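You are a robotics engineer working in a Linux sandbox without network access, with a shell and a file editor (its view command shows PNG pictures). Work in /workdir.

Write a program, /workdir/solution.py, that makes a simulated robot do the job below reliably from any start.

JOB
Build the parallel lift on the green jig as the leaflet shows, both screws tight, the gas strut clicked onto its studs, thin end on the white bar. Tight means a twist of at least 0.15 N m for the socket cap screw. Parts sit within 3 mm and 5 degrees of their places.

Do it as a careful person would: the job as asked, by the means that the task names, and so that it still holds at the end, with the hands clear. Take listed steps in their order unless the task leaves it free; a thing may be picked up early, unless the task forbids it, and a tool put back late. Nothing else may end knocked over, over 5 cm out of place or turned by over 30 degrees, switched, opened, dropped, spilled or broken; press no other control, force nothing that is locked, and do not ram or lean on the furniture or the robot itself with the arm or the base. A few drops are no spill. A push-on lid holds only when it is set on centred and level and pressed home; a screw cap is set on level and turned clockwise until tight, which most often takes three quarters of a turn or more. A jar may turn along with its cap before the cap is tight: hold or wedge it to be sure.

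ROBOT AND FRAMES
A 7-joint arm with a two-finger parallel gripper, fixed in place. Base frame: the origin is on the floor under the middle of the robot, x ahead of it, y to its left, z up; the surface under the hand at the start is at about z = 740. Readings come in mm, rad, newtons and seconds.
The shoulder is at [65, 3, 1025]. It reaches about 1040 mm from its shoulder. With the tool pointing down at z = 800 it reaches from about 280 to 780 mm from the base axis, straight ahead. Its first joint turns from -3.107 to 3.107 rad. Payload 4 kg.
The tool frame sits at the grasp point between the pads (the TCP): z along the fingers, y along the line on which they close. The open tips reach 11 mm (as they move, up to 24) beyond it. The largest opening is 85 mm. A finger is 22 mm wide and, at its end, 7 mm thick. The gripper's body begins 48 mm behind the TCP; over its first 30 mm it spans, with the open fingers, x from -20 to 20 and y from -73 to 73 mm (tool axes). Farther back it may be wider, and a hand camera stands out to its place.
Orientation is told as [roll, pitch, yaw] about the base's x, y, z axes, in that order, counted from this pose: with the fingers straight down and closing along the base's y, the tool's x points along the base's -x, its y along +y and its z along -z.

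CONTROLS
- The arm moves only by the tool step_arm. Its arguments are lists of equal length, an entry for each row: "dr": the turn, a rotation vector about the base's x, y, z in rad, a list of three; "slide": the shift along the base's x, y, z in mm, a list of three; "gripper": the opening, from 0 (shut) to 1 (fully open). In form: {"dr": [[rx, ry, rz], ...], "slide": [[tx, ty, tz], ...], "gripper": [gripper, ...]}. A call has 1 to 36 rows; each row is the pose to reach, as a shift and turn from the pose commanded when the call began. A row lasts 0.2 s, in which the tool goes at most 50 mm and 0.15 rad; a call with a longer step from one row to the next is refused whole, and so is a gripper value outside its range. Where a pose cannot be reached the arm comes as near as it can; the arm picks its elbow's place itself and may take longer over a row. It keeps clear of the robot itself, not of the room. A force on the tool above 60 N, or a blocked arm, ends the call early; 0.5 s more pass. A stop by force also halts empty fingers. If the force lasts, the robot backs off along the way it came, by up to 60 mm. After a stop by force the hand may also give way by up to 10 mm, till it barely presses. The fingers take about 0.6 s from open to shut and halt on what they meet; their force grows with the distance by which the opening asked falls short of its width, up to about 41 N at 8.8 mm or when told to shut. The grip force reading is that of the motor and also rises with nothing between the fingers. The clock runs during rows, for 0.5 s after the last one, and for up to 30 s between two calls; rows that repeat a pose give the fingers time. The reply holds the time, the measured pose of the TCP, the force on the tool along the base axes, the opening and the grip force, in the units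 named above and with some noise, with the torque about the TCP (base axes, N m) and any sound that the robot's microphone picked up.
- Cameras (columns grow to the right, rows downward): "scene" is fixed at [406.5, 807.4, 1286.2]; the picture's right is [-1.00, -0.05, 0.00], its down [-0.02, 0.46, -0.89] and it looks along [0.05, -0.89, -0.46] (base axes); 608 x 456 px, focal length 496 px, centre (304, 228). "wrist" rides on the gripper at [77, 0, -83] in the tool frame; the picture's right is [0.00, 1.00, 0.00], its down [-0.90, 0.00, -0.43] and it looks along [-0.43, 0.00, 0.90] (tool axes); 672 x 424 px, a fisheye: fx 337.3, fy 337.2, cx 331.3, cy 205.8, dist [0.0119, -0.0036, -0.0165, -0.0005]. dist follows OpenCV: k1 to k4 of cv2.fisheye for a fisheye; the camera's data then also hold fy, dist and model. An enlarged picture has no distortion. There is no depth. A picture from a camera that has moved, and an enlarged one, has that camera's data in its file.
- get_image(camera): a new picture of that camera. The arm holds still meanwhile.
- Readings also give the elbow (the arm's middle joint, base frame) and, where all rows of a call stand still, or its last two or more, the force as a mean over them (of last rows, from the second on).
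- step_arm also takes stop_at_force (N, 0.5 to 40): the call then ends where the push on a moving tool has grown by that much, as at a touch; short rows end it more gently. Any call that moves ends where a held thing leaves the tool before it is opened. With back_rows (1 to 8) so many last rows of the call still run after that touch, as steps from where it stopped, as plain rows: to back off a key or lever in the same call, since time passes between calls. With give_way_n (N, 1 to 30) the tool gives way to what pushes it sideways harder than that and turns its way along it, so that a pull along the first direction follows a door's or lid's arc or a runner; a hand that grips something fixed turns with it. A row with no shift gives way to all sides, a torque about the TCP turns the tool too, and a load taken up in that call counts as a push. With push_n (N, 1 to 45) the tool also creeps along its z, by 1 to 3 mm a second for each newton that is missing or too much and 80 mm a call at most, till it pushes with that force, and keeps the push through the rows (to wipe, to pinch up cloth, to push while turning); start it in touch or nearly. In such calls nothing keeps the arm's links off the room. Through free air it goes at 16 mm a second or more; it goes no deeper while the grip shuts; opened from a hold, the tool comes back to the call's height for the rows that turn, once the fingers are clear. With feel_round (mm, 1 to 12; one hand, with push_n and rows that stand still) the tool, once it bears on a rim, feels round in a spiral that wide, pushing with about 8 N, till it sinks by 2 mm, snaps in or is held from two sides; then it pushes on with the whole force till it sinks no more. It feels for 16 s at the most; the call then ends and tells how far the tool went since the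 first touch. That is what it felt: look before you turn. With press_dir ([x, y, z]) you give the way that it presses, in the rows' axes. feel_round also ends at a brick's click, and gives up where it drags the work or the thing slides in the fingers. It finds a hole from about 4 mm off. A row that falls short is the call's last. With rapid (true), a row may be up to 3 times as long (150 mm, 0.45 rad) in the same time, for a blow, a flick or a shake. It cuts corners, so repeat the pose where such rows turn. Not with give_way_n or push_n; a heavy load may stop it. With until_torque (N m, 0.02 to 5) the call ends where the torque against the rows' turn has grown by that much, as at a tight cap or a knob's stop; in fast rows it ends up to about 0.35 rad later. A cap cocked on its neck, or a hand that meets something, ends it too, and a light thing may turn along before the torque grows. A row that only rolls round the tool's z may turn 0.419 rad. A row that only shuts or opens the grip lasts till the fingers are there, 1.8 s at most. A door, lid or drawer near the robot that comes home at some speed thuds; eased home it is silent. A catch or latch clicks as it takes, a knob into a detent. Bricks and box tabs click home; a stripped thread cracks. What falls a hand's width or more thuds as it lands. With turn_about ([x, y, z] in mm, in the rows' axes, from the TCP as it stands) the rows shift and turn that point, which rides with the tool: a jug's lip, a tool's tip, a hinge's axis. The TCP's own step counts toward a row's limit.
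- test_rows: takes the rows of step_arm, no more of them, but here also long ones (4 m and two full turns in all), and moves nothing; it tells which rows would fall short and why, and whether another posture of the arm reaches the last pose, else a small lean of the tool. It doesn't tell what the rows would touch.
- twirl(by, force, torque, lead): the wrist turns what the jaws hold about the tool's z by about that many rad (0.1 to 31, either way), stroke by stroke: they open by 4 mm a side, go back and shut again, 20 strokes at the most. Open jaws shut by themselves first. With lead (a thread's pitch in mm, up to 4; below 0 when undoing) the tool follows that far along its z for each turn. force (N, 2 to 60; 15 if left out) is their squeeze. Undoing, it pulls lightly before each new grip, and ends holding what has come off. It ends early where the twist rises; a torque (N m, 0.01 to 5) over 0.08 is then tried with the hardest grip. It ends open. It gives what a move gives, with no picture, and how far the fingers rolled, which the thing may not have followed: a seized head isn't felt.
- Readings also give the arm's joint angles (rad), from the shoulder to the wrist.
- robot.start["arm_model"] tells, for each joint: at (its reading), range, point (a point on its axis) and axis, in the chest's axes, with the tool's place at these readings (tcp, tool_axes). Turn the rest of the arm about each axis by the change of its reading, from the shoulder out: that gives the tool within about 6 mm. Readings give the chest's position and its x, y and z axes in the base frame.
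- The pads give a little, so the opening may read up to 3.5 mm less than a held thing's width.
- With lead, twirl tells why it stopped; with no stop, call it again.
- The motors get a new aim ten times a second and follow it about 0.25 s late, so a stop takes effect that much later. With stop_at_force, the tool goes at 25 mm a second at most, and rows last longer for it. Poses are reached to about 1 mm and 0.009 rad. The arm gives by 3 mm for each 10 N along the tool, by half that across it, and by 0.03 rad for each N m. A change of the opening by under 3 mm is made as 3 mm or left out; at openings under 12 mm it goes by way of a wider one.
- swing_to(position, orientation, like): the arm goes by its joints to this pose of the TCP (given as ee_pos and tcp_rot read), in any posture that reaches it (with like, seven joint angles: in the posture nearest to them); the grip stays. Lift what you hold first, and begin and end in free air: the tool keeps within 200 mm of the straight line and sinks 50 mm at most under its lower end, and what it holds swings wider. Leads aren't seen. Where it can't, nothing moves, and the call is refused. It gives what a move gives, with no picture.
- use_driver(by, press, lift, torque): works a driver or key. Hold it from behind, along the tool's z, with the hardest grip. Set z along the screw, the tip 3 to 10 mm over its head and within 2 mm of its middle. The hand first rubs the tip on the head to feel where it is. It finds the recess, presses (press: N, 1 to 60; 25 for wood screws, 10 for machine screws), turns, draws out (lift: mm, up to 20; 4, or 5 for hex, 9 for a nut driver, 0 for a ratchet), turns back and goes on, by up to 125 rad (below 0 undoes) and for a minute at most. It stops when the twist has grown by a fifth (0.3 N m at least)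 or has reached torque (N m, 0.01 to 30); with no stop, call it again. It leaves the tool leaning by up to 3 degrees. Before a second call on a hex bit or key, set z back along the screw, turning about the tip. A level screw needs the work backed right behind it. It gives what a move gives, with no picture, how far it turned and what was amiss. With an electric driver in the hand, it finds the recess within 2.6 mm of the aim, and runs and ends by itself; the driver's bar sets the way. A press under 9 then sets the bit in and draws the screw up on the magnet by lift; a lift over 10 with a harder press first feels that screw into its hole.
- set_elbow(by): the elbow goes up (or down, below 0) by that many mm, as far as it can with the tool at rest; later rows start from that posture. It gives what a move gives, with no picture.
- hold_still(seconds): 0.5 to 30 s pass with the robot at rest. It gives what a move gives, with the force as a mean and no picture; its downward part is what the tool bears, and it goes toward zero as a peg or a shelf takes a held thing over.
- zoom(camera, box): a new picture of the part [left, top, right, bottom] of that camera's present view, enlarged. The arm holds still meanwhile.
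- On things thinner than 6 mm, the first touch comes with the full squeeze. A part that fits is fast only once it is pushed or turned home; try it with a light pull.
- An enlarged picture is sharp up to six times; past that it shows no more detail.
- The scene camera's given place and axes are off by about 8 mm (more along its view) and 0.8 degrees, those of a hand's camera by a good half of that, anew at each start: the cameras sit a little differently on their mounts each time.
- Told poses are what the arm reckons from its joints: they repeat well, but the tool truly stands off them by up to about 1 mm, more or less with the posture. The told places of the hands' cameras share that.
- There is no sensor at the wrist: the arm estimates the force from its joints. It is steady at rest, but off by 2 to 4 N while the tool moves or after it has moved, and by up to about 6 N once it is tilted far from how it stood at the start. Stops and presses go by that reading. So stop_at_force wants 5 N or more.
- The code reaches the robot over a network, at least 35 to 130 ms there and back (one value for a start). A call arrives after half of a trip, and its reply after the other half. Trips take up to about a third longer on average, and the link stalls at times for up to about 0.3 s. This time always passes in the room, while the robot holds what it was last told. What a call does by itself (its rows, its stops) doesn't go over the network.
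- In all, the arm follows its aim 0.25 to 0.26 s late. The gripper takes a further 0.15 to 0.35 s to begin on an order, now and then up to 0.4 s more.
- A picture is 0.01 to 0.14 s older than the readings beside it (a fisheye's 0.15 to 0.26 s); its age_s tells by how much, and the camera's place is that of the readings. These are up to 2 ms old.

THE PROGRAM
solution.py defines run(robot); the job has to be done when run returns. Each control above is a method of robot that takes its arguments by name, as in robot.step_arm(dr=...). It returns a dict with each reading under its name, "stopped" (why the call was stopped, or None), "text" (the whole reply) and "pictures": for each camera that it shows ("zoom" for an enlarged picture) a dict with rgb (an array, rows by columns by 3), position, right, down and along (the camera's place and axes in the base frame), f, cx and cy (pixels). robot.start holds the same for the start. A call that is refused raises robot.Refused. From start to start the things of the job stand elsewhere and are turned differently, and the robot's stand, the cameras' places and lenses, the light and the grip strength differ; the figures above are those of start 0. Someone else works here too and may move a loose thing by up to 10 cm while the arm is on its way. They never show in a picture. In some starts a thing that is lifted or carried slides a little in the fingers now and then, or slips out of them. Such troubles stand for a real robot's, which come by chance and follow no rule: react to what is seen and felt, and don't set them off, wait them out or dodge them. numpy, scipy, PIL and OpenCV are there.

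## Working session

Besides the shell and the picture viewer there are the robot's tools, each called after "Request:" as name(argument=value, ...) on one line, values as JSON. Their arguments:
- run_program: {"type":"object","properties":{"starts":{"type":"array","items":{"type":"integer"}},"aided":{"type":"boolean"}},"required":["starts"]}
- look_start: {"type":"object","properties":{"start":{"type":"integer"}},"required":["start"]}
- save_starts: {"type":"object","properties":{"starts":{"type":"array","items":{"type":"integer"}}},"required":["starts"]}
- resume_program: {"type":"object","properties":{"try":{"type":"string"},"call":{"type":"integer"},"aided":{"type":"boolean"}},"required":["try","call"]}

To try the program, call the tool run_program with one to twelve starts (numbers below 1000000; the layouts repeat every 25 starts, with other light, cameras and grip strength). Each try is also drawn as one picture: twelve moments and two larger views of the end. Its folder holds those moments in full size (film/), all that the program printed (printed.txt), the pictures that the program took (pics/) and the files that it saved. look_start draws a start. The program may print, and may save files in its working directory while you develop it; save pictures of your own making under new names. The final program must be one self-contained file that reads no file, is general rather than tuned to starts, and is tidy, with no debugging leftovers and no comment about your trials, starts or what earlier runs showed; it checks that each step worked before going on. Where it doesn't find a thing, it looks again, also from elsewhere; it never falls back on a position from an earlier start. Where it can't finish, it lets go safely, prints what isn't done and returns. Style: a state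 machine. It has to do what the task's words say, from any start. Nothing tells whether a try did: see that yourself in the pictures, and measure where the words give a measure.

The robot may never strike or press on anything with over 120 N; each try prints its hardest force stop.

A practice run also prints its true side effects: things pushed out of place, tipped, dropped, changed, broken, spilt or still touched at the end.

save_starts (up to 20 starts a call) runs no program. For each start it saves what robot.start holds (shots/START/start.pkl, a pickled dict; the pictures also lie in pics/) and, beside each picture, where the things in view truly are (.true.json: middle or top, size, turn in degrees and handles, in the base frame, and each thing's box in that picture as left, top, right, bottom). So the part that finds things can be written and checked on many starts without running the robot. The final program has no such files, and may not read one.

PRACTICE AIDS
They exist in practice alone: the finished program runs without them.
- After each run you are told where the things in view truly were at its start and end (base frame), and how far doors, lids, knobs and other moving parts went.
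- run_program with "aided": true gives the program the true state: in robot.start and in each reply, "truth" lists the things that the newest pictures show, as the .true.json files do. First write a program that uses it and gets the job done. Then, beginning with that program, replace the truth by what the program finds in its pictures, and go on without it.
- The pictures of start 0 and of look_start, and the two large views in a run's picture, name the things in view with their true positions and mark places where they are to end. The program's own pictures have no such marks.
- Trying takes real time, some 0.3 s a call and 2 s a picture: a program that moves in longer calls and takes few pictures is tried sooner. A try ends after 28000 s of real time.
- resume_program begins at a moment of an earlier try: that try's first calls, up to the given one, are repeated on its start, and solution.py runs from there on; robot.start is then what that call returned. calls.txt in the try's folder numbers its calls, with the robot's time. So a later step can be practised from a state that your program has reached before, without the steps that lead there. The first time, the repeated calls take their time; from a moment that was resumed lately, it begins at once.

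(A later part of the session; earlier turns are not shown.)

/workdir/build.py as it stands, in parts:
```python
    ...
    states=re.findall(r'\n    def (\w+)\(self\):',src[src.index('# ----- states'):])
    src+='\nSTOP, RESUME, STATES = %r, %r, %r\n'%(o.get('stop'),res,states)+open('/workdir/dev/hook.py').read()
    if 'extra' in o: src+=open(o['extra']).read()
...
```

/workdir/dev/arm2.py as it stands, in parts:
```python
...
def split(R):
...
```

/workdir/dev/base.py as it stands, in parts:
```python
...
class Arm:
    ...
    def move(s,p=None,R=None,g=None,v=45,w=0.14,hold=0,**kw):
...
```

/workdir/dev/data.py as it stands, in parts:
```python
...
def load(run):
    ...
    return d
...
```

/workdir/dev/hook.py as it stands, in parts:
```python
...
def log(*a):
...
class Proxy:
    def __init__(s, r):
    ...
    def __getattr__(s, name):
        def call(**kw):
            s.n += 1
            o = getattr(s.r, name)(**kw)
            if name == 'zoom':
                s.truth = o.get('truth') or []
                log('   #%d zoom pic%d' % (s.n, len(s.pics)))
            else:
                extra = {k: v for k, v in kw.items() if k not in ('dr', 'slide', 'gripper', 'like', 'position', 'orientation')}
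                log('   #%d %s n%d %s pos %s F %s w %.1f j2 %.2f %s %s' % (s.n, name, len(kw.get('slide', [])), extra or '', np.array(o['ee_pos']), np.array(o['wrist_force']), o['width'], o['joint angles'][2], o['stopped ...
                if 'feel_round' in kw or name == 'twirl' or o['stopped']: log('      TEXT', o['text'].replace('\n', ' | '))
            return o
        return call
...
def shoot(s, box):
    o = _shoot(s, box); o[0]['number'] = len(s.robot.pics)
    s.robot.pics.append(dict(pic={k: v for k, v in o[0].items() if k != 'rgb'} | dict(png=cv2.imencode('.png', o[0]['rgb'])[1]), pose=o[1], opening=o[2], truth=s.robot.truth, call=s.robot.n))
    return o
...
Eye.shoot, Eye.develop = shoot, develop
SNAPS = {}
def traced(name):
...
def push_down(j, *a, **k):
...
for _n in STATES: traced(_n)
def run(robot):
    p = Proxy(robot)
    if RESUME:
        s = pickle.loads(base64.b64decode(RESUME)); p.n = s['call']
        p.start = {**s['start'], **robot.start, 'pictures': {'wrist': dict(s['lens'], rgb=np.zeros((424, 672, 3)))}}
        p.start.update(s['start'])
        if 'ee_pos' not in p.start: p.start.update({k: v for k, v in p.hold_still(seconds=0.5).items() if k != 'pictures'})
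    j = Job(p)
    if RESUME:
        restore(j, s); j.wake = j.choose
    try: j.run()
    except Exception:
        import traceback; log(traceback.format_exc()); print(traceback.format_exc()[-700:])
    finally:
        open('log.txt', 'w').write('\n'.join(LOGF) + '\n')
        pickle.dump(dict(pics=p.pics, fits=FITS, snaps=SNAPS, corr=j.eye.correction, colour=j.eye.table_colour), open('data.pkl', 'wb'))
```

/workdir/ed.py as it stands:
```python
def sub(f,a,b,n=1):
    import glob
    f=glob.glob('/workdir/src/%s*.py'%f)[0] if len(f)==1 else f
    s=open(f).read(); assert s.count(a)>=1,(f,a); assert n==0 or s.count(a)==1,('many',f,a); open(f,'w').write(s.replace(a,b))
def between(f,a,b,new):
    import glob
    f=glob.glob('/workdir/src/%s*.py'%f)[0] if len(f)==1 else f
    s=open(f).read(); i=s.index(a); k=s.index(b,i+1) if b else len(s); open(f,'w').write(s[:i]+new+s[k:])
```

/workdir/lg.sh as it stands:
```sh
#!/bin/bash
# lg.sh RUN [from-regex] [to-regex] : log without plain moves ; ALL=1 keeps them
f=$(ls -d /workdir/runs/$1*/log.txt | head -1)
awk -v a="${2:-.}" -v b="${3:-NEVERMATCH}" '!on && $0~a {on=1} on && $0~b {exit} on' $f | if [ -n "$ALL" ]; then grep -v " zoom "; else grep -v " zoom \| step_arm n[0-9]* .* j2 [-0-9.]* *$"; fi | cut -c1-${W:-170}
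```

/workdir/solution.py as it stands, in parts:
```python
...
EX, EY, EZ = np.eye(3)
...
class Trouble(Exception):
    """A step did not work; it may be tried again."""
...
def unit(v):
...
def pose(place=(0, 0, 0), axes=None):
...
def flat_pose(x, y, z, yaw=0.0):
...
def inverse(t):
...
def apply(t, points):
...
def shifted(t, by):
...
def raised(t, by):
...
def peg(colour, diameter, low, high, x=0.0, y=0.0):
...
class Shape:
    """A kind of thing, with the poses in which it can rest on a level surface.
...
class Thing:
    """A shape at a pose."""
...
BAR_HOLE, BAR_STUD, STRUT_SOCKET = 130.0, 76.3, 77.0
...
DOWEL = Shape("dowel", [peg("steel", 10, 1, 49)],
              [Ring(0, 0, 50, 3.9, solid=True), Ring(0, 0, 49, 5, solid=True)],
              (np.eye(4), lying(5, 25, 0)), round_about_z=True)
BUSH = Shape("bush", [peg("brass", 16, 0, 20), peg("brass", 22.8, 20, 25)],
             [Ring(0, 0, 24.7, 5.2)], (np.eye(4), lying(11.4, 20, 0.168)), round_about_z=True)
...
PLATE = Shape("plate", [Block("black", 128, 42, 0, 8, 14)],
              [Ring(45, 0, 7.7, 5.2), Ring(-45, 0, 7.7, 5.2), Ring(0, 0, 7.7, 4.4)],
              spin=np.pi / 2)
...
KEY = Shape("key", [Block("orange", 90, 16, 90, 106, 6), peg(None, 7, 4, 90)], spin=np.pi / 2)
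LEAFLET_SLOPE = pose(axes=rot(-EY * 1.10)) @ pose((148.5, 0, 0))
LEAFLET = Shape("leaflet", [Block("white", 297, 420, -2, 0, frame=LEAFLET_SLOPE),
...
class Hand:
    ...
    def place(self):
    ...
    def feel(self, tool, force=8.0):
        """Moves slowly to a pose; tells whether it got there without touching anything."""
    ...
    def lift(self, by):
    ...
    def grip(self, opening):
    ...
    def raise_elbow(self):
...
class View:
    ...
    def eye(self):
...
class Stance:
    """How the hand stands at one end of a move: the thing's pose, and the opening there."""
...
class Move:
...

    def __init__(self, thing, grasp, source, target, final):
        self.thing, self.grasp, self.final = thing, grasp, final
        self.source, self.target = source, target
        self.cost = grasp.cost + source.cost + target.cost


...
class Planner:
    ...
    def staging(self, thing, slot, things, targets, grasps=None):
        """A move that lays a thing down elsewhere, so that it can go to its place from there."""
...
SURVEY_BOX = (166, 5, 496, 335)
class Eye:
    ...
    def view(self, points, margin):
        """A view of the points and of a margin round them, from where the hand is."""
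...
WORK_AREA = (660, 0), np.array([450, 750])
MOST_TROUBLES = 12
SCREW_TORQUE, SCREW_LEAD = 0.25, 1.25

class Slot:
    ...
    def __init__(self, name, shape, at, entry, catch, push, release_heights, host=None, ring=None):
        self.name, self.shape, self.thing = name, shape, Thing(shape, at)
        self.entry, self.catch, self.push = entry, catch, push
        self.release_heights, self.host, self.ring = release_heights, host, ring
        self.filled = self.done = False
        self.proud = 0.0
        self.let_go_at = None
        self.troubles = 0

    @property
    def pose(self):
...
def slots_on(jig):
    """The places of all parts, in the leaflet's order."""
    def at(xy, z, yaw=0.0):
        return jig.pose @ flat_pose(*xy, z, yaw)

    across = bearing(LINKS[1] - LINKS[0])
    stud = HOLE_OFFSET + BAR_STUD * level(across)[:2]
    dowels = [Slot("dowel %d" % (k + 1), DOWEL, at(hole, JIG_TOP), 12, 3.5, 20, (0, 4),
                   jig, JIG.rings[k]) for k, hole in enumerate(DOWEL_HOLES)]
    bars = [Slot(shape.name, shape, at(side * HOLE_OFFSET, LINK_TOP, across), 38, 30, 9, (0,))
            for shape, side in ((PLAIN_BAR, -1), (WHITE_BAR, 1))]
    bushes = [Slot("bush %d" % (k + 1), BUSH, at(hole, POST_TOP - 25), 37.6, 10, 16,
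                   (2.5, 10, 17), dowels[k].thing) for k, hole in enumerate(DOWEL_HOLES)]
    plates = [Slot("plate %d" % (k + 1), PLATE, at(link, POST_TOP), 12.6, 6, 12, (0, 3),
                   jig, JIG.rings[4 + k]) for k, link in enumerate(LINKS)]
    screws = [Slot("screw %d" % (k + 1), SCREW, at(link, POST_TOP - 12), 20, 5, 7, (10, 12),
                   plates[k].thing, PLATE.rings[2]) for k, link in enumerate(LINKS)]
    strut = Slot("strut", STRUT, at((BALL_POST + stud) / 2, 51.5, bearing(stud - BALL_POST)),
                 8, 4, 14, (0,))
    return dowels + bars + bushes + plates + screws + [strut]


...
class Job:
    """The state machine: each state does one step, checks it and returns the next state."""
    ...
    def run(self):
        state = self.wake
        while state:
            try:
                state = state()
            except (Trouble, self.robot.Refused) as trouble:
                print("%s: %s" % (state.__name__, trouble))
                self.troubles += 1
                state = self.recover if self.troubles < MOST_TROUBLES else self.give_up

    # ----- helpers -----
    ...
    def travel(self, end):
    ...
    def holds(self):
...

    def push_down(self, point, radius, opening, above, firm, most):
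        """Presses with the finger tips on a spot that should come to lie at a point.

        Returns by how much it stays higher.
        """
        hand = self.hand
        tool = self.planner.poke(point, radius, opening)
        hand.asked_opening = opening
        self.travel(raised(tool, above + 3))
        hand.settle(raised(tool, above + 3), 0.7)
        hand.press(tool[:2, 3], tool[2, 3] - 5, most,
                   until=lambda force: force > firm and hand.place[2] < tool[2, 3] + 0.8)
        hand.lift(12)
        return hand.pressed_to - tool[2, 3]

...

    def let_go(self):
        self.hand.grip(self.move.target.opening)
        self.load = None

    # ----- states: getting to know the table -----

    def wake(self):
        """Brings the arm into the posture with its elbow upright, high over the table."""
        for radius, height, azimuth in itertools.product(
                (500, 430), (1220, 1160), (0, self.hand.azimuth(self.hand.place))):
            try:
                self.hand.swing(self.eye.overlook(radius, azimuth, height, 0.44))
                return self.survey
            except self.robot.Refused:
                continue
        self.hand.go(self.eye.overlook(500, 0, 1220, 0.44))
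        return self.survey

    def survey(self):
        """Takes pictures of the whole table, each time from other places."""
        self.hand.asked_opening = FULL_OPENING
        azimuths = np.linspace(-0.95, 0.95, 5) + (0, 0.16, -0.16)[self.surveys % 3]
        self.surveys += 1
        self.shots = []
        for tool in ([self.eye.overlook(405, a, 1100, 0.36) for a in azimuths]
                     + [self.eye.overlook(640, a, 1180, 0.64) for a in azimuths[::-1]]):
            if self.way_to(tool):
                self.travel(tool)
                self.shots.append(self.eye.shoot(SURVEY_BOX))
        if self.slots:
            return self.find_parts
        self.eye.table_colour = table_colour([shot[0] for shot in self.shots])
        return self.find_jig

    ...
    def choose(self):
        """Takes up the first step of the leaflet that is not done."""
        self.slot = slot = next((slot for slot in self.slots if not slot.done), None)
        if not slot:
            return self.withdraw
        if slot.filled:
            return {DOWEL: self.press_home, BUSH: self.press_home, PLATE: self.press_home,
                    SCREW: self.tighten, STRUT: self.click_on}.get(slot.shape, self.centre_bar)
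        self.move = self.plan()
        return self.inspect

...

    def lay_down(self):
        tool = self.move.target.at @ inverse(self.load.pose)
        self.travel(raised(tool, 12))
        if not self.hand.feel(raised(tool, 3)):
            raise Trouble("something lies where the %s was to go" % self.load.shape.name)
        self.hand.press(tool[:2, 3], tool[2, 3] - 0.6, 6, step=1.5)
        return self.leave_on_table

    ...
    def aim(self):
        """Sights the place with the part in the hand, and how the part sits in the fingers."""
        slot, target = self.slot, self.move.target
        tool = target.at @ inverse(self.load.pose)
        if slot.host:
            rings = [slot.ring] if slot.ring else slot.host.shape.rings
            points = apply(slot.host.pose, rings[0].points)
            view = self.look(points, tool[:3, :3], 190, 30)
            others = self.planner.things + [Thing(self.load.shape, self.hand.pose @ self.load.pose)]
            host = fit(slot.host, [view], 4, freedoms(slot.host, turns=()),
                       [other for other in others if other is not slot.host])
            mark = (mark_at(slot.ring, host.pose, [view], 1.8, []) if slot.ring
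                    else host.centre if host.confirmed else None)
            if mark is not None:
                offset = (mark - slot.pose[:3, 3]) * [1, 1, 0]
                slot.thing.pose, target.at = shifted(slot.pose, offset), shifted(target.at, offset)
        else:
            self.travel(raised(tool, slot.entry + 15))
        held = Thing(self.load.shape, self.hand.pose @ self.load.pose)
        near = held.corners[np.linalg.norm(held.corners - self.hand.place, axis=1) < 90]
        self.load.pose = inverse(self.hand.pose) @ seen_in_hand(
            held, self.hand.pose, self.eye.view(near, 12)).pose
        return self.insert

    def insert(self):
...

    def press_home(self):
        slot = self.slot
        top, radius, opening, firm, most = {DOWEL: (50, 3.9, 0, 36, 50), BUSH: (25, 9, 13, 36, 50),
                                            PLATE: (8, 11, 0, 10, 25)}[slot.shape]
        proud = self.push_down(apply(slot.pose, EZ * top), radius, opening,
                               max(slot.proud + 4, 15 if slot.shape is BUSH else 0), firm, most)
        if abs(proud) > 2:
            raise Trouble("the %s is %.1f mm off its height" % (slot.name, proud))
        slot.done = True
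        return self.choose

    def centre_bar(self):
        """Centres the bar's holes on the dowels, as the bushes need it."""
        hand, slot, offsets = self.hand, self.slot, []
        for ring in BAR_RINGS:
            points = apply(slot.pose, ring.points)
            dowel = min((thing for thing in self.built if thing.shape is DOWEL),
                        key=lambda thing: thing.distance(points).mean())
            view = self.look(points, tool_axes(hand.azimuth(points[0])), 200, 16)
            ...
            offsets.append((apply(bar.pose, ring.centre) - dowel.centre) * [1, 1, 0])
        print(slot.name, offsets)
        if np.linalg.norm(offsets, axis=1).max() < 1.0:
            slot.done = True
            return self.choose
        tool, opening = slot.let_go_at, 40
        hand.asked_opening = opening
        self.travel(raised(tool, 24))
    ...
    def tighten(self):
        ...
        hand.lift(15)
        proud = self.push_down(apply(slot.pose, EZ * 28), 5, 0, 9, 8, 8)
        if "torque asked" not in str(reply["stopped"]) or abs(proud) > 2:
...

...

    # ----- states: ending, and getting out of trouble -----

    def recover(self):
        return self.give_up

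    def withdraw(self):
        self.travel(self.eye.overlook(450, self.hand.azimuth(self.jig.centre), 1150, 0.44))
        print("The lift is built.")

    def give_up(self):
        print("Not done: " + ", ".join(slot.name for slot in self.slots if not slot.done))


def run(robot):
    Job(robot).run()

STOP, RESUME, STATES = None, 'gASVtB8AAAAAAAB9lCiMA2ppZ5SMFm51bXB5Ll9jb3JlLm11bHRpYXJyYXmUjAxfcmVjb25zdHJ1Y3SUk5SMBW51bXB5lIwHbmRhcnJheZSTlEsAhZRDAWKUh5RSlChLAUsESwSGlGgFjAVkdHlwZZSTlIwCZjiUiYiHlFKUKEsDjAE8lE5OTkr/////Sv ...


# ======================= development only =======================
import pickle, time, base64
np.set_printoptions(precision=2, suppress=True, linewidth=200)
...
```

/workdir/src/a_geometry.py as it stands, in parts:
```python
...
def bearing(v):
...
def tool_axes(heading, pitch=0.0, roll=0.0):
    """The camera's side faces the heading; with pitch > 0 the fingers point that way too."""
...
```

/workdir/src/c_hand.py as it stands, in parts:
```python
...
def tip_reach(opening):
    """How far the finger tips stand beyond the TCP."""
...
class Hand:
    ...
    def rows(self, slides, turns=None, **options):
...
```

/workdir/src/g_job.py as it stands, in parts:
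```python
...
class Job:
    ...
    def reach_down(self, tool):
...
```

```bash
cd /workdir/dev; time python t8.py 0123456
```

```text
019_start13
   plate 1: plate final cost 0.0+0.2+1.2 open 56 47 r 406 lean 0.00 -> r 524 lean 0.00  5.2s
   screw 1: screw final cost 0.6+0.5+3.2 open 27 27 r 563 lean 0.25 -> r 525 lean 1.17  7.5s
   screw 2: screw final cost 1.6+1.5+2.8 open 22 27 r 290 lean 0.76 -> r 395 lean 0.67  7.9s
020_start0
   bush 1: bush final cost 0.0+0.0+0.5 open 37 37 r 626 lean 0.00 -> r 623 lean 0.00  3.5s
   bush 2: bush final cost 0.0+0.0+0.6 open 37 37 r 437 lean 0.00 -> r 534 lean 0.00  3.2s
   plate 1: plate final cost 0.6+0.8+0.2 open 56 56 r 721 lean 0.30 -> r 587 lean 0.30  5.9s
   screw 1: screw final cost 0.6+0.4+2.7 open 27 27 r 564 lean 0.25 -> r 581 lean 1.17  6.7s
   screw 2: screw final cost 0.3+0.5+3.0 open 27 27 r 497 lean 0.25 -> r 583 lean 1.17  3.5s
   strut: strut final cost 0.7+2.9+0.5 open 26 31 r 653 lean 0.22 -> r 581 lean 0.22  1.2s
020_start1
   bush 1: bush final cost 0.2+0.0+0.5 open 37 37 r 661 lean 0.20 -> r 716 lean 0.20  3.2s
   plate 1: plate final cost 0.0+0.3+1.1 open 56 47 r 695 lean 0.00 -> r 673 lean 0.00  4.2s
   plate 2: plate stage cost 1.8+0.6+8.8 open 56 56 r 761 lean 0.33 -> r 657 lean 0.33  30.3s
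   screw 1: screw stage cost 1.0+0.2+4.0 open 42 42 r 546 lean 0.00 -> r 540 lean 0.00  13.5s
   screw 1: screw final cost 0.3+0.4+3.1 open 27 27 r 540 lean 0.25 -> r 660 lean 1.17  5.3s
   screw 2: screw stage cost 1.2+0.2+3.9 open 42 42 r 577 lean 0.00 -> r 534 lean 0.00  6.9s
   screw 2: screw final cost 0.6+0.6+2.5 open 27 27 r 540 lean 0.25 -> r 638 lean 1.17  3.1s
   strut: strut final cost 2.4+1.5+1.3 open 31 31 r 912 lean 0.82 -> r 655 lean 0.82  0.8s
020_start2
   plate 1: plate final cost 0.0+0.2+1.1 open 56 47 r 638 lean 0.00 -> r 573 lean 0.00  4.0s
   screw 1: screw final cost 1.1+1.4+1.5 open 27 27 r 597 lean 0.95 -> r 584 lean 0.47  6.8s
   screw 2: screw stage cost 1.4+0.6+4.0 open 42 42 r 537 lean 0.00 -> r 494 lean 0.00  7.3s
   screw 2: screw final cost 0.3+0.4+3.0 open 27 27 r 497 lean 0.25 -> r 556 lean 1.17  3.4s
020_start4
   bush 2: bush final cost 0.0+0.1+0.6 open 37 37 r 359 lean 0.00 -> r 582 lean 0.00  3.1s
   bush 4: bush final cost 1.2+1.2+1.8 open 37 37 r 485 lean 0.75 -> r 527 lean 0.65  1.0s
   plate 1: plate final cost 0.0+0.2+1.1 open 56 47 r 624 lean 0.00 -> r 626 lean 0.00  3.3s
   screw 1: screw final cost 0.6+0.5+2.7 open 27 27 r 448 lean 0.25 -> r 624 lean 1.17  6.3s
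   screw 2: screw stage cost 1.0+0.4+4.0 open 42 42 r 555 lean 0.00 -> r 460 lean 0.00  7.1s
   screw 2: screw final cost 0.3+0.4+3.0 open 27 27 r 459 lean 0.25 -> r 559 lean 1.17  3.6s
020_start8
   bush 1: bush final cost 0.2+0.0+0.5 open 37 37 r 712 lean 0.20 -> r 715 lean 0.20  3.8s
   screw 1: screw final cost 0.3+0.4+3.1 open 27 27 r 496 lean 0.25 -> r 659 lean 1.17  5.5s
   screw 2: screw stage cost 0.3+0.9+4.2 open 22 27 r 713 lean 0.25 -> r 627 lean 0.25  6.7s
   screw 2: screw final cost 0.6+0.5+2.5 open 27 27 r 632 lean 0.25 -> r 636 lean 1.17  3.0s
   strut: strut final cost 1.6+1.4+1.1 open 31 31 r 951 lean 1.00 -> r 659 lean 1.00  0.8s
020_start14
   bush 1: bush final cost 0.2+0.0+0.5 open 37 37 r 594 lean 0.20 -> r 719 lean 0.20  3.1s
   bush 2: bush final cost 0.0+0.0+0.5 open 37 37 r 467 lean 0.00 -> r 632 lean 0.00  4.1s
   bush 3: bush final cost 0.5+0.0+0.6 open 37 37 r 782 lean 0.40 -> r 660 lean 0.40  3.2s
   plate 1: plate final cost 0.0+0.2+1.1 open 56 47 r 653 lean 0.00 -> r 677 lean 0.00  3.1s
   screw 1: screw final cost 0.6+0.5+2.6 open 27 27 r 467 lean 0.25 -> r 672 lean 1.17  5.5s
   screw 2: screw stage cost 0.4+0.2+4.4 open 27 27 r 546 lean 0.15 -> r 510 lean 0.15  6.9s
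   screw 2: screw final cost 0.6+0.4+2.7 open 27 27 r 514 lean 0.25 -> r 620 lean 1.17  3.1s
   strut: strut final cost 1.8+2.0+0.8 open 31 31 r 827 lean 0.80 -> r 658 lean 0.80  0.8s
real	4m19.853s
user	4m19.082s
sys	0m0.544s
```

View /workdir/start0/pics/000_scene.png

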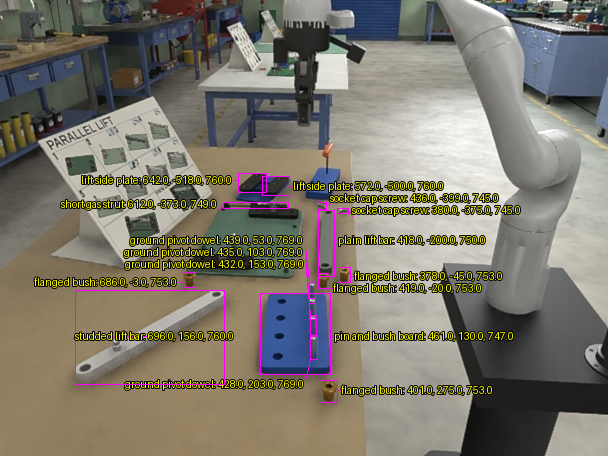

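```bash
cd /workdir; ls runs/027_start0 runs/027_start0/film; cat runs/027_start0/printed.txt | tail -20; cat shots/7/pics/*scene.true.json | head -c 3000
```

```text
runs/027_start0:
calls.txt
data.pkl
film
film.png
log.txt
pics
printed.txt
solution.py

runs/027_start0/film:
00_0s.png
01_37s.png
02_88s.png
03_154s.png
04_212s.png
05_295s.png
06_455s.png
07_624s.png
08_814s.png
09_975s.png
10_1176s.png
11_1449s.png
The lift is built.
{"time_s": 0.0, "things": [{"name": "ground pivot dowel", "centre": [505.0, 197.0, 769.0], "size": [10.0, 10.0, 50.0], "yaw": -89.0, "tilt": 0, "foot_top_z": [744.0, 794.0], "box": [200, 165, 205, 181]}, {"name": "flanged bush", "centre": [458.0, -40.0, 753.0], "size": [23.0, 23.0, 25.0], "yaw": -27.0, "tilt": 0, "foot_top_z": [740.0, 765.0], "box": [191, 219, 202, 233]}, {"name": "ground pivot dowel", "centre": [506.0, 147.0, 769.0], "size": [10.0, 10.0, 50.0], "yaw": -89.0, "tilt": 0, "foot_top_z": [744.0, 794.0], "box": [203, 172, 208, 189]}, {"name": "flanged bush", "centre": [468.0, 163.0, 753.0], "size": [23.0, 23.0, 25.0], "yaw": -76.0, "tilt": 0, "foot_top_z": [740.0, 765.0], "box": [185, 181, 195, 193]}, {"name": "ground pivot dowel", "centre": [507.0, 97.0, 769.0], "size": [10.0, 10.0, 50.0], "yaw": -89.0, "tilt": 0, "foot_top_z": [744.0, 794.0], "box": [206, 180, 211, 197]}, {"name": "flanged bush", "centre": [477.0, 264.0, 753.0], "size": [23.0, 23.0, 25.0], "yaw": -76.0, "tilt": 0, "foot_top_z": [740.0, 765.0], "box": [185, 166, 194, 177]}, {"name": "ground pivot dowel", "centre": [507.0, 47.0, 769.0], "size": [10.0, 10.0, 50.0], "yaw": -89.0, "tilt": 0, "foot_top_z": [744.0, 794.0], "box": [210, 189, 216, 206]}, {"name": "flanged bush", "centre": [654.0, -44.0, 753.0], "size": [23.0, 23.0, 25.0], "yaw": 139.0, "tilt": 0, "foot_top_z":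 [740.0, 765.0], "box": [280, 207, 290, 221]}, {"name": "plain lift bar", "centre": [468.0, -286.0, 750.0], "size": [288.0, 28.0, 20.0], "yaw": -68.0, "tilt": 0, "foot_top_z": [740.0, 760.0], "box": [178, 252, 271, 338]}, {"name": "studded lift bar", "centre": [715.0, 149.0, 760.0], "size": [288.0, 28.0, 39.0], "yaw": -123.0, "tilt": 0, "foot_top_z": [740.0, 779.0], "box": [266, 155, 307, 206]}, {"name": "lift side plate", "centre": [630.0, -567.0, 760.0], "size": [42.0, 128.0, 8.0], "yaw": 1.0, "tilt": 0, "foot_top_z": [756.0, 764.0], "box": [339, 344, 398, 414]}, {"name": "lift side plate", "centre": [702.0, -566.0, 760.0], "size": [42.0, 128.0, 8.0], "yaw": 1.0, "tilt": 0, "foot_top_z": [756.0, 764.0], "box": [383, 334, 446, 401]}, {"name": "socket cap screw", "centre": [546.0, -477.0, 745.0], "size": [13.0, 13.0, 28.0], "yaw": 115.0, "tilt": 81, "foot_top_z": [735.0, 755.0], "box": [285, 348, 297, 363]}, {"name": "socket cap screw", "centre": [483.0, -504.0, 745.0], "size": [13.0, 13.0, 28.0], "yaw": -157.0, "tilt": 81, "foot_top_z": [735.0, 755.0], "box": [246, 372, 266, 381]}, {"name": "short gas strut", "centre": [835.0, -596.0, 749.0], "size": [172.0, 18.0, 18.0], "yaw": 168.0, "tilt": 0, "foot_top_z": [740.0, 758.0], "box": [445, 355, 560, 378]}, {"name": "pin and bush board", "centre": [534.0, 122.0, 747.0], "size": [200.0, 110.0, 14.0], "yaw": -89.0, "tilt": 0, "foot_top_z": [740.0, 754.0], "box": [192, 172, 251, 216]}]}
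```

```bash
cd /workdir; W=420 ./lg.sh 027 "== tighten" | tail -42
```

```text
   move screw [ 436.49 -399.53  745.68] final cost 0.6+0.0+2.1 open 27 27 from [562.57  -0.81 767.6    0.09  -0.02   0.25] to [591.01  -0.55 816.57  -1.42  -1.16  -0.18]
== take screw 2 after call 724
      fit r3.0 f4 screw [ 435.98 -398.96  743.85] yaw -42.1 sc 0.69 sh 0.19 wk 0.16 share 1.00 moved [-0.51  0.58 -1.83] turn 0.5 pics [4, 5]
      fit r0.5 f- screw [ 435.98 -398.96  743.85] yaw -42.1 sc 0.59 sh 0.19 wk 0.10 share 1.00 moved [0. 0. 0.] turn 0.0 pics [5]
== aim screw 2 after call 730
      fit r4.0 f2 plate [ 557.36 -323.96  789.62] yaw 0.0 sc 0.02 sh 0.31 wk 0.18 share 0.41 moved [0.74 1.08 0.  ] turn 0.0 pics [6]
      fit r1.8 f2 mark [ 557.04 -323.77  793.32] yaw 0.0 sc 0.00 sh 0.53 wk 0.53 share 1.00 moved [-0.33  0.19  0.  ] turn 0.0 pics [6]
      fit r5.0 f5 screw [ 604.59 -294.76  825.21] yaw 67.3 sc 0.04 sh 0.23 wk 0.19 share 0.60 moved [1.14 1.86 0.4 ] turn 2.8 pics [7]
      fit r0.5 f1 screw [ 603.54 -296.4   824.23] yaw 67.5 sc 0.09 sh 0.11 wk 0.09 share 0.61 moved [ 0.09  0.23 -0.58] turn 0.0 pics [7]
== insert screw 2 after call 733
== choose screw 2 after call 746
   move screw [ 435.98 -398.96  743.85] final cost 0.6+0.0+2.1 open 27 27 from [562.57  -0.81 767.6    0.09  -0.02   0.25] to [589.83  -0.54 816.57  -1.42  -1.16  -0.18]
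== tighten screw 2 after call 746
   #750 twirl n0 {'by': 25, 'force': 15, 'torque': 0.25, 'lead': 1.25} pos [ 557.  -324.1  825.9] F [ 0.  -1.8 -0.7] w 20.4 j2 0.84  
      TEXT clock: 1237.4 | ee_pos: [557.0, -324.1, 825.9] | tcp_rot: [0.002, -0.005, -0.752] | wrist_force: [0.0, -1.8, -0.7] | mean force: [-0.12, -1.76, -0.83] | ft_torque: [0.29, 0.14, -0.05] | width: 20.4 | finger_force: 0.1 | joint angles: [-0.188, 0.986, 0.836, 1.258, -0.73, 1.196, -2.845] | elbow: [406.1, -73.1, 1253.0] | chest position: [-0.0, -0.1, 1024.8] | chest axes: [[1.0, 0.0, 0.0], [0.0, 1.0, 0.0], [0.
   #751 twirl n0 {'by': 25, 'force': 15, 'torque': 0.25, 'lead': 1.25} pos [ 557.2 -324.1  822.4] F [-1.5 -2.6 -1.4] w 18.5 j2 0.85  
      TEXT clock: 1307.8 | ee_pos: [557.2, -324.1, 822.4] | tcp_rot: [-0.005, 0.002, -0.752] | wrist_force: [-1.5, -2.6, -1.4] | mean force: [-1.42, -2.57, -1.35] | ft_torque: [0.45, -0.13, -0.02] | width: 18.5 | finger_force: 0.2 | joint angles: [-0.185, 1.0, 0.846, 1.25, -0.735, 1.204, -2.847] | elbow: [409.1, -73.1, 1248.0] | chest position: [-0.0, -0.1, 1024.8] | chest axes: [[1.0, 0.0, 0.0], [0.0, 1.0, 0.0], [0.
   #752 twirl n0 {'by': 25, 'force': 15, 'torque': 0.25, 'lead': 1.25} pos [ 557.2 -324.3  821.2] F [-0.7 -2.6  0.3] w 18.5 j2 0.18 the twist at the wrist rose to the torque asked for 
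      TEXT clock: 1355.4 | ee_pos: [557.2, -324.3, 821.2] | tcp_rot: [0.002, 0.011, 2.12] | wrist_force: [-0.7, -2.6, 0.3] | mean force: [-0.64, -2.54, 0.3] | ft_torque: [0.35, 0.06, -0.05] | width: 18.5 | finger_force: 0.1 | joint angles: [-0.485, 0.874, 0.182, 1.251, -0.157, 1.021, -0.337] | elbow: [343.8, -155.8, 1293.8] | chest position: [-0.0, -0.1, 1024.8] | chest axes: [[1.0, 0.0, 0.0], [0.0, 1.0, 0.0], [0.0, 
   PUSHED proud 0.38
== choose screw 2 after call 763
   move strut [ 612.52 -373.67  748.6 ] final cost 0.7+2.2+0.2 open 31 31 from [653.26  -0.62 768.93   0.63   0.18   0.13] to [581.48  -0.31 820.43  -1.27   0.07  -0.21]
== inspect strut after call 763
      fit r7.0 f- strut [ 612.68 -374.25  748.6 ] yaw 0.6 sc 0.66 sh 0.32 wk 0.22 share 0.38 moved [ 0.16 -0.58  0.  ] turn 0.0 pics [8, 9]
      fit r3.0 f- plate rest [ 607.24 -510.28  748.12] yaw 76.1 sc 0.00 sh 0.00 wk 0.00 share 0.00 moved [0. 0. 0.] turn 0.0 pics [8, 9]
   move strut [ 612.68 -374.25  748.6 ] final cost 0.7+2.2+0.2 open 31 31 from [653.72  -0.62 768.93   0.63   0.18   0.13] to [581.48  -0.31 820.43  -1.27   0.07  -0.21]
== take strut after call 767
      fit r3.0 f4 strut [ 612.65 -374.36  747.58] yaw 0.5 sc 0.74 sh 0.34 wk 0.29 share 0.56 moved [-0.02 -0.11 -1.01] turn 0.1 pics [8, 9, 10]
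      fit r0.5 f- strut [ 612.67 -373.94  747.58] yaw 0.7 sc 0.80 sh 0.39 wk 0.32 share 0.56 moved [0.02 0.41 0.  ] turn 0.2 pics [10]
== aim strut after call 773
      fit r5.0 f5 strut [ 617.75 -195.85  823.18] yaw -90.5 sc 0.37 sh 0.32 wk 0.26 share 0.71 moved [-0.72  0.74 -0.59] turn 0.5 pics [11]
      fit r0.5 f1 strut [ 618.47 -196.07  823.77] yaw -90.6 sc 0.33 sh 0.20 wk 0.15 share 0.73 moved [0.01 0.52 0.  ] turn 0.0 pics [11]
== insert strut after call 775
== choose strut after call 797
   move strut [ 612.65 -374.36  747.58] final cost 0.7+2.2+0.2 open 31 31 from [653.72  -0.62 768.93   0.63   0.18   0.13] to [581.48  -0.31 820.43  -1.27   0.07  -0.21]
== click_on strut after call 797
   #809 step_arm n1  pos [ 618.7 -118.7  830.8] F [-5.5 -1.3 29. ] w 0.0 j2 -0.01  snap
   PUSHED proud -0.32
   PUSHED proud -0.62
== choose strut after call 834
   move strut [ 612.65 -374.36  747.58] final cost 0.7+2.2+0.2 open 31 31 from [653.72  -0.62 768.93   0.63   0.18   0.13] to [581.48  -0.31 820.43  -1.27   0.07  -0.21]
== withdraw  after call 834
```

```bash
cd /workdir; grep -A1 "#75[02] twirl" runs/027_start0/log.txt | grep TEXT | sed 's/.*chest axes[^|]*|//' ; ALL=1 W=120 ./lg.sh 027 "== insert strut" "== withdraw"
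```

```text
 fingers rolled: 15.882 | strokes: 6
 fingers rolled: 6.493 | strokes: 5 | stopped: the twist at the wrist rose to the torque asked for
== insert strut after call 775
   #776 step_arm n7  pos [ 613.8 -176.5  831.6] F [-0.6 -1.7 -0.6] w 17.3 j2 0.24  
   #777 step_arm n4  pos [ 615.  -176.7  831.6] F [-1.3 -2.2 -2.5] w 17.3 j2 0.25  
   #778 step_arm n4  pos [ 614.  -175.6  832.5] F [-1.6 -1.1 -1.4] w 17.3 j2 0.25  
   #779 step_arm n4  pos [ 614.  -175.6  830.8] F [-1.7 -2.6 -1.9] w 17.3 j2 0.25  
   #780 step_arm n4  pos [ 614.1 -176.4  832.2] F [-1.7 -2.  -1.6] w 17.3 j2 0.25  
   #781 step_arm n1  pos [ 614.  -176.7  829.7] F [-1.7 -1.3 -0.2] w 17.3 j2 0.25  
   #782 step_arm n1  pos [ 614.9 -176.4  827. ] F [-1.  -3.2 -0.5] w 17.3 j2 0.25  
   #783 step_arm n1  pos [ 614.1 -176.3  825.5] F [-2.8 -1.9  1.2] w 17.3 j2 0.24  
   #784 step_arm n1  pos [ 614.3 -175.9  822.3] F [-4.  -0.5 -1.7] w 17.3 j2 0.24  
   #785 step_arm n1  pos [ 614.1 -176.   821.5] F [-4.8  0.4 -0.2] w 17.3 j2 0.24  
   #786 step_arm n1  pos [ 613.9 -175.7  820.8] F [-4.6 -0.3  1.5] w 17.3 j2 0.24  
   #787 step_arm n1  pos [ 613.9 -175.6  820.5] F [-5.  -0.3  3.5] w 17.3 j2 0.24  
   #788 step_arm n1  pos [ 613.9 -175.6  820.5] F [-5.5 -0.1  5.8] w 17.3 j2 0.24  
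   #789 step_arm n1  pos [ 613.9 -175.7  820.5] F [-5.2 -0.1  5. ] w 17.3 j2 0.24  
   #790 step_arm n1  pos [ 613.9 -175.7  820.5] F [-4.4 -0.1  6.7] w 17.3 j2 0.24  
   #791 step_arm n1  pos [ 613.9 -175.7  820.5] F [-4.9  0.1  8.2] w 17.3 j2 0.24  
   #792 step_arm n1  pos [ 613.9 -175.7  820.4] F [-5.4  0.3  9.9] w 17.3 j2 0.24  
   #793 step_arm n1  pos [ 613.9 -175.7  820.4] F [-6.   0.3 11.4] w 17.3 j2 0.24  
   #794 step_arm n1  pos [ 613.9 -175.7  820.4] F [-6.6  0.5 12.9] w 17.3 j2 0.24  
   #795 step_arm n1  pos [ 614.  -175.8  821. ] F [-4.5 -0.4 -1.2] w 17.3 j2 0.24  
   #796 step_arm n2  pos [ 614.9 -176.5  820.5] F [-0.4 -2.7 -1. ] w 31.2 j2 0.24  
   #797 step_arm n2  pos [ 614.9 -176.   840.3] F [-0.6 -1.6 -0.2] w 31.2 j2 0.26  
== choose strut after call 797
   move strut [ 612.65 -374.36  747.58] final cost 0.7+2.2+0.2 open 31 31 from [653.72  -0.62 768.93   0.63   0.18   0.1
== click_on strut after call 797
   #798 step_arm n18  pos [ 619.  -119.7  839.7] F [-1.7 -2.3  1.2] w 0.0 j2 -0.01  
   #799 step_arm n1  pos [ 619.1 -118.5  837.5] F [-1.4 -2.3  0.5] w 0.0 j2 -0.01  
   #800 step_arm n1  pos [ 618.9 -118.8  835.4] F [-2.4 -2.2  0.4] w 0.0 j2 -0.01  
   #801 step_arm n1  pos [ 617.9 -118.9  831.9] F [-1.3 -0.6  1.9] w 0.0 j2 -0.01  
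   #802 step_arm n1  pos [ 619.1 -118.9  831.8] F [-3.4 -1.8  4.9] w 0.0 j2 -0.01  
   #803 step_arm n1  pos [ 619.1 -118.9  831.8] F [-2.5 -1.7  7.9] w 0.0 j2 -0.01  
   #804 step_arm n1  pos [ 619.1 -118.9  831.7] F [-4.1 -1.3 12.5] w 0.0 j2 -0.01  
   #805 step_arm n1  pos [ 619.  -118.9  831.7] F [-3.3 -1.2 14.9] w 0.0 j2 -0.01  
   #806 step_arm n1  pos [ 618.9 -118.9  831.7] F [-3.5 -0.9 19.3] w 0.0 j2 -0.01  
   #807 step_arm n1  pos [ 618.9 -118.9  831.6] F [-4.3 -1.7 22.3] w 0.0 j2 -0.01  
   #808 step_arm n1  pos [ 618.8 -118.9  831.5] F [-4.7 -1.4 26.3] w 0.0 j2 -0.01  
   #809 step_arm n1  pos [ 618.7 -118.7  830.8] F [-5.5 -1.3 29. ] w 0.0 j2 -0.01  snap
   #810 step_arm n1  pos [ 618.6 -118.7  830.7] F [-6.6 -1.1 33.1] w 0.0 j2 -0.01  
   #811 step_arm n1  pos [ 618.6 -118.7  830.8] F [-6.1 -0.9 35.8] w 0.0 j2 -0.01  
   #812 step_arm n1  pos [ 618.5 -118.7  830.8] F [-6.1 -0.7 39.7] w 0.0 j2 -0.01  
   #813 step_arm n1  pos [ 618.5 -118.7  830.7] F [-7.3 -0.4 43. ] w 0.0 j2 -0.01  
   #814 step_arm n1  pos [ 618.7 -118.8  830.8] F [ 0.4 -1.7  2.3] w 0.0 j2 -0.01  
   #815 step_arm n1  pos [ 618.1 -118.7  843.3] F [-1.6 -1.3 -0.7] w 0.0 j2 -0.01  
   PUSHED proud -0.32
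   #816 step_arm n10  pos [ 618.7 -273.4  839.5] F [-1.7 -2.  -0.9] w 0.0 j2 0.05  
   #817 step_arm n1  pos [ 618.8 -273.2  837.3] F [-1.8 -1.5 -0.3] w 0.0 j2 0.05  
   #818 step_arm n1  pos [ 618.8 -273.2  835.2] F [-2.  -2.3  1.5] w 0.0 j2 0.05  
   #819 step_arm n1  pos [ 618.4 -273.1  832.5] F [-3.3 -2.2  1.1] w 0.0 j2 0.05  
   #820 step_arm n1  pos [ 618.4 -273.1  830.7] F [-1.7 -2.6  3.6] w 0.0 j2 0.05  
   #821 step_arm n1  pos [ 618.4 -273.1  830.6] F [-2.7 -2.2  6.8] w 0.0 j2 0.05  
   #822 step_arm n1  pos [ 618.3 -273.1  830.6] F [-2.4 -1.6 10. ] w 0.0 j2 0.05  
   #823 step_arm n1  pos [ 618.3 -273.1  830.6] F [-1.7 -1.4 12.3] w 0.0 j2 0.04  
   #824 step_arm n1  pos [ 618.2 -273.1  830.5] F [-2.7 -2.  16.2] w 0.0 j2 0.05  
   #825 step_arm n1  pos [ 618.2 -273.1  830.5] F [-3.8 -1.5 19.2] w 0.0 j2 0.05  
   #826 step_arm n1  pos [ 618.2 -273.1  830.5] F [-3.6 -1.  22.8] w 0.0 j2 0.04  
   #827 step_arm n1  pos [ 618.2 -273.1  830.4] F [-4.6 -0.6 25.6] w 0.0 j2 0.04  
   #828 step_arm n1  pos [ 618.1 -273.1  830.4] F [-5.   0.1 29.7] w 0.0 j2 0.04  
   #829 step_arm n1  pos [ 618.1 -273.   830.4] F [-5.6 -0.6 32.1] w 0.0 j2 0.05  
   #830 step_arm n1  pos [ 618.1 -273.   830.4] F [-5.8  0.1 36.3] w 0.0 j2 0.04  
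   #831 step_arm n1  pos [ 618.1 -273.   830.4] F [-6.7  0.5 38.9] w 0.0 j2 0.04  
   #832 step_arm n1  pos [ 618.  -273.   830.4] F [-6.1  0.8 41.3] w 0.0 j2 0.04  
   #833 step_arm n1  pos [ 618.5 -273.5  830.7] F [-1.4 -0.8  1.5] w 0.0 j2 0.05  
   #834 step_arm n1  pos [ 618.2 -273.4  842.2] F [-0.4 -1.1  0.3] w 0.0 j2 0.05  
   PUSHED proud -0.62
== choose strut after call 834
   move strut [ 612.65 -374.36  747.58] final cost 0.7+2.2+0.2 open 31 31 from [653.72  -0.62 768.93   0.63   0.18   0.1
```

```bash
cd /workdir; cp -r src /tmp/src_backup_1; cat > /tmp/e1.py <<'EOF'
import sys; sys.path.insert(0,'/workdir')
from ed import *
sub('g','MOST_TROUBLES = 12\nSCREW_TORQUE','MOST_TROUBLES = 9\nFIRM_PUSH, HARDEST_PUSH = 46, 54\nSCREW_TORQUE')
sub('g','        self.let_go_at = None\n        self.troubles = 0\n','        self.let_go_at = None\n        self.tries = 0\n')
sub('g','20, 5, 7, (10, 12),','20, 5, 7, (12, 14),')
sub('g','''                state = self.recover if self.troubles < MOST_TROUBLES else self.give_up
''','''                state = self.recover if self.troubles < MOST_TROUBLES + 3 else self.give_up
''')
sub('g','''    def let_go(self):
        self.hand.grip(self.move.target.opening)
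        self.load = None
''','''    def let_go(self):
        self.hand.grip(self.move.target.opening)
        self.load = None

    def rise(self):
        """Lifts the hand and its load straight up, clear of the parts."""
        lowest = self.planner.lowest(self.hand.pose, self.hand.opening, self.load)
        if lowest < self.planner.floor + 75:
            self.hand.lift(min(90, self.planner.floor + 78 - lowest))

    def judge(self, proud, tolerance=1.8):
        """Ends the work on a slot by the height at which its part has been felt."""
        slot = self.slot
        slot.tries += 1
        if abs(proud) < tolerance:
            slot.done, self.troubles = True, 0
            return self.choose
        slot.proud = proud
        if proud < 0 or slot.tries % 2 == 0:
            self.planner.things.remove(slot.thing)
            slot.filled = False
            if proud > 0:
                self.planner.things.append(Thing(slot.shape, raised(slot.pose, proud)))
                return self.choose
        raise Trouble("the %s is %.1f mm off its height" % (slot.name, proud))
''')
sub('g','''                self.shots.append(self.eye.shoot(SURVEY_BOX))
        if self.slots:''','''                self.shots.append(self.eye.shoot(SURVEY_BOX))
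        if len(self.shots) < 4:
            raise Trouble("the arm cannot look over the table")
        if self.slots:''')
sub('g','''        if not slot:
            return self.withdraw
        if slot.filled:''','''        if not slot:
            return self.withdraw
        self.hand.raise_elbow()
        if slot.filled:''')
sub('g','''    def lay_down(self):
        tool = self.move.target.at @ inverse(self.load.pose)
        self.travel(raised(tool, 12))
        if not self.hand.feel(raised(tool, 3)) and self.hand.place[2] > tool[2, 3] + 7:
            raise''','''    def put_away(self):
        """Finds a free spot for the part in the hand, so that it can be taken anew."""
        held = Thing(self.load.shape, self.move.source.at)
        self.move = self.planner.staging(held, None, self.planner.things, {},
                                         [(self.move.grasp, Stance(0.0))]) or self.move
        if self.move.final:
            raise Trouble("there is no free spot for the %s" % held.shape.name)
        return self.lay_down

    def lay_down(self):
        tool = self.move.target.at @ inverse(self.load.pose)
        self.travel(raised(tool, 12))
        if not self.hand.feel(raised(tool, 3)) and self.hand.place[2] > tool[2, 3] + 7:
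            self.planner.things.append(Thing(OBSTACLE, flat_pose(*tool[:2, 3], self.planner.floor)))
            raise''')
sub('e','''        self.move = None
''' if False else '''    def __init__(self, thing, grasp, source, target, final):''','''    def __init__(self, thing, grasp, source, target, final):''')
sub('b','LEAFLET_SLOPE = ','OBSTACLE = Shape("obstacle", [peg(None, 70, 0, 40)])\nLEAFLET_SLOPE = ')
sub('g','''                offset = (mark - slot.pose[:3, 3]) * [1, 1, 0]
                slot.thing.pose, target.at = shifted(slot.pose, offset), shifted(target.at, offset)
''','''                offset, ray = (mark - target.at[:3, 3]) * [1, 1, 0], unit(view.eye - mark)
                if ray[2] < 0.82:
                    offset -= ray * (ray @ offset) * [1, 1, 0]
                target.at = shifted(target.at, offset)
                if tool[2, 2] < -0.94:
                    slot.thing.pose = shifted(slot.pose, (target.at - slot.pose)[:3, 3] * [1, 1, 0])
''')
between('g','    def press_home(self):','    def centre_bar(self):','''    def press_home(self):
        slot = self.slot
        top, radius, opening, above, firm = {DOWEL: (50, 3.9, 0, 14, FIRM_PUSH),
                                             BUSH: (25, 9, 13, 20, FIRM_PUSH),
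                                             PLATE: (8, 11, 0, 4, 10)}[slot.shape]
        return self.judge(self.push_down(apply(slot.pose, EZ * top), radius, opening,
                                         max(slot.proud + 4, above), firm))

''')
sub('g','''    def push_down(self, point, radius, opening, above, firm, most):''','''    def push_down(self, point, radius, opening, above, firm, most=HARDEST_PUSH):''')
sub('g','''        print(slot.name, offsets)
        if np.linalg.norm(offsets, axis=1).max() < 1.0:
            slot.done = True
            return self.choose
''','''        slot.tries += 1
        if np.linalg.norm(offsets, axis=1).max() < (1.4 if slot.tries < 5 else 2.0):
            slot.done, self.troubles = True, 0
            return self.choose
        if slot.tries > 6:
            raise Trouble("the %s cannot be centred" % slot.name)
''')
between('g','''        proud = self.push_down(apply(slot.pose, EZ * 28), 5, 0, 9, 8, 8)''','    # ----- states: ending','''        proud = self.push_down(apply(slot.pose, EZ * 28), 5, 0, 12, 8, 8)
        if "torque asked" not in str(reply["stopped"]) and abs(proud) < 2:
            raise Trouble("the %s is not tight" % slot.name)
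        return self.judge(proud)

    def click_on(self):
        slot = self.slot
        prouds = [self.push_down(apply(slot.pose, [side * STRUT_SOCKET, 0, 15.3]), 7, 0,
                                 max(slot.proud + 4, 6), FIRM_PUSH) for side in (-1, 1)]
        return self.judge(max(prouds, key=abs))

''')
between('g','    def recover(self):','    def withdraw(self):','''    def recover(self):
        """Gets clear; a part still in the hand is tried again or put away, else all is seen anew."""
        if self.load and not self.holds():
            self.load = None
        self.rise()
        self.hand.raise_elbow()
        if self.load:
            return self.aim if self.move.final and self.troubles in (1, 4) else self.put_away
        return self.survey if self.troubles < MOST_TROUBLES else self.give_up

''')
between('g','    def give_up(self):','def run(robot):','''    def give_up(self):
        with contextlib.suppress(self.robot.Refused):
            if self.load:
                lowest = self.planner.lowest(self.hand.pose, self.hand.opening, self.load)
                self.hand.feel(raised(self.hand.pose, self.planner.floor - lowest))
                self.let_go()
            self.rise()
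        print("Not done: " + (", ".join(slot.name for slot in self.slots if not slot.done)
                              if self.slots else "all of it, for the jig was not found"))


''')
sub('dev/hook.py'.join(['/workdir/','']),"truth=s.robot.truth, call=s.robot.n))","truth=s.robot.truth, call=s.robot.n, load=JOB[0].load and (JOB[0].load.shape.name, o[1] @ JOB[0].load.pose)))\n    if JOB[0].load:\n        c = apply(o[1] @ JOB[0].load.pose, JOB[0].load.shape.centre); near = sorted(s.robot.truth, key=lambda t: np.linalg.norm(t['centre'] - c))[:1]\n        for t in near: log('      HELD', t['name'], 'truth-belief', t['centre'] - c, 'in tool', (t['centre'] - c) @ o[1][:3, :3], 'yaw', t['yaw'], 'tilt', t['tilt'])")
sub('/workdir/dev/hook.py','SNAPS = {}','SNAPS, JOB = {}, []')
sub('/workdir/dev/hook.py','    j = Job(p)\n','    j = Job(p); JOB.append(j)\n')
sub('/workdir/dev/hook.py',"o['joint angles'][2], o['stopped'] or '', o.get('heard') or ''))","o['joint angles'][2], o.get('stopped') or '', o.get('heard') or ''))")
sub('/workdir/dev/hook.py',"or o['stopped']: log('      TEXT', o['text'].replace('\\n', ' | '))","or o['stopped']: log('      TEXT', o['text'].replace('\\n', ' | ').split('chest axes')[-1][50:])")
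EOF
python /tmp/e1.py && python build.py dev && python -m pyflakes solution.py 2>/dev/null | head
```

```text
(no output)
```

```bash
cd /workdir; cat > dev/x2.py <<'EOF'

_w = Job.withdraw
def withdraw(j):
    slot = j.slots[-1]; hand = j.hand
    log('== PULLTEST')
    p = apply(slot.pose, [77, 0, 8])
    tool = min((pose(p + EZ * (tip_reach(20) - 5), tool_axes(bearing(slot.pose[:3, 0]) + k)) for k in (0, np.pi)), key=hand.strain)
    hand.asked_opening = 32; j.travel(raised(tool, 25)); j.reach_down(tool); hand.grip(0)
    for k in range(3): hand.rows([EZ * 1.0] * 3)
    hand.rows([-EZ * 3.0] * 3)
    hand.grip(32); hand.lift(25)
    return _w(j)
Job.withdraw = withdraw
EOF
python build.py dev extra=dev/x2.py
```

```text
(no output)
```

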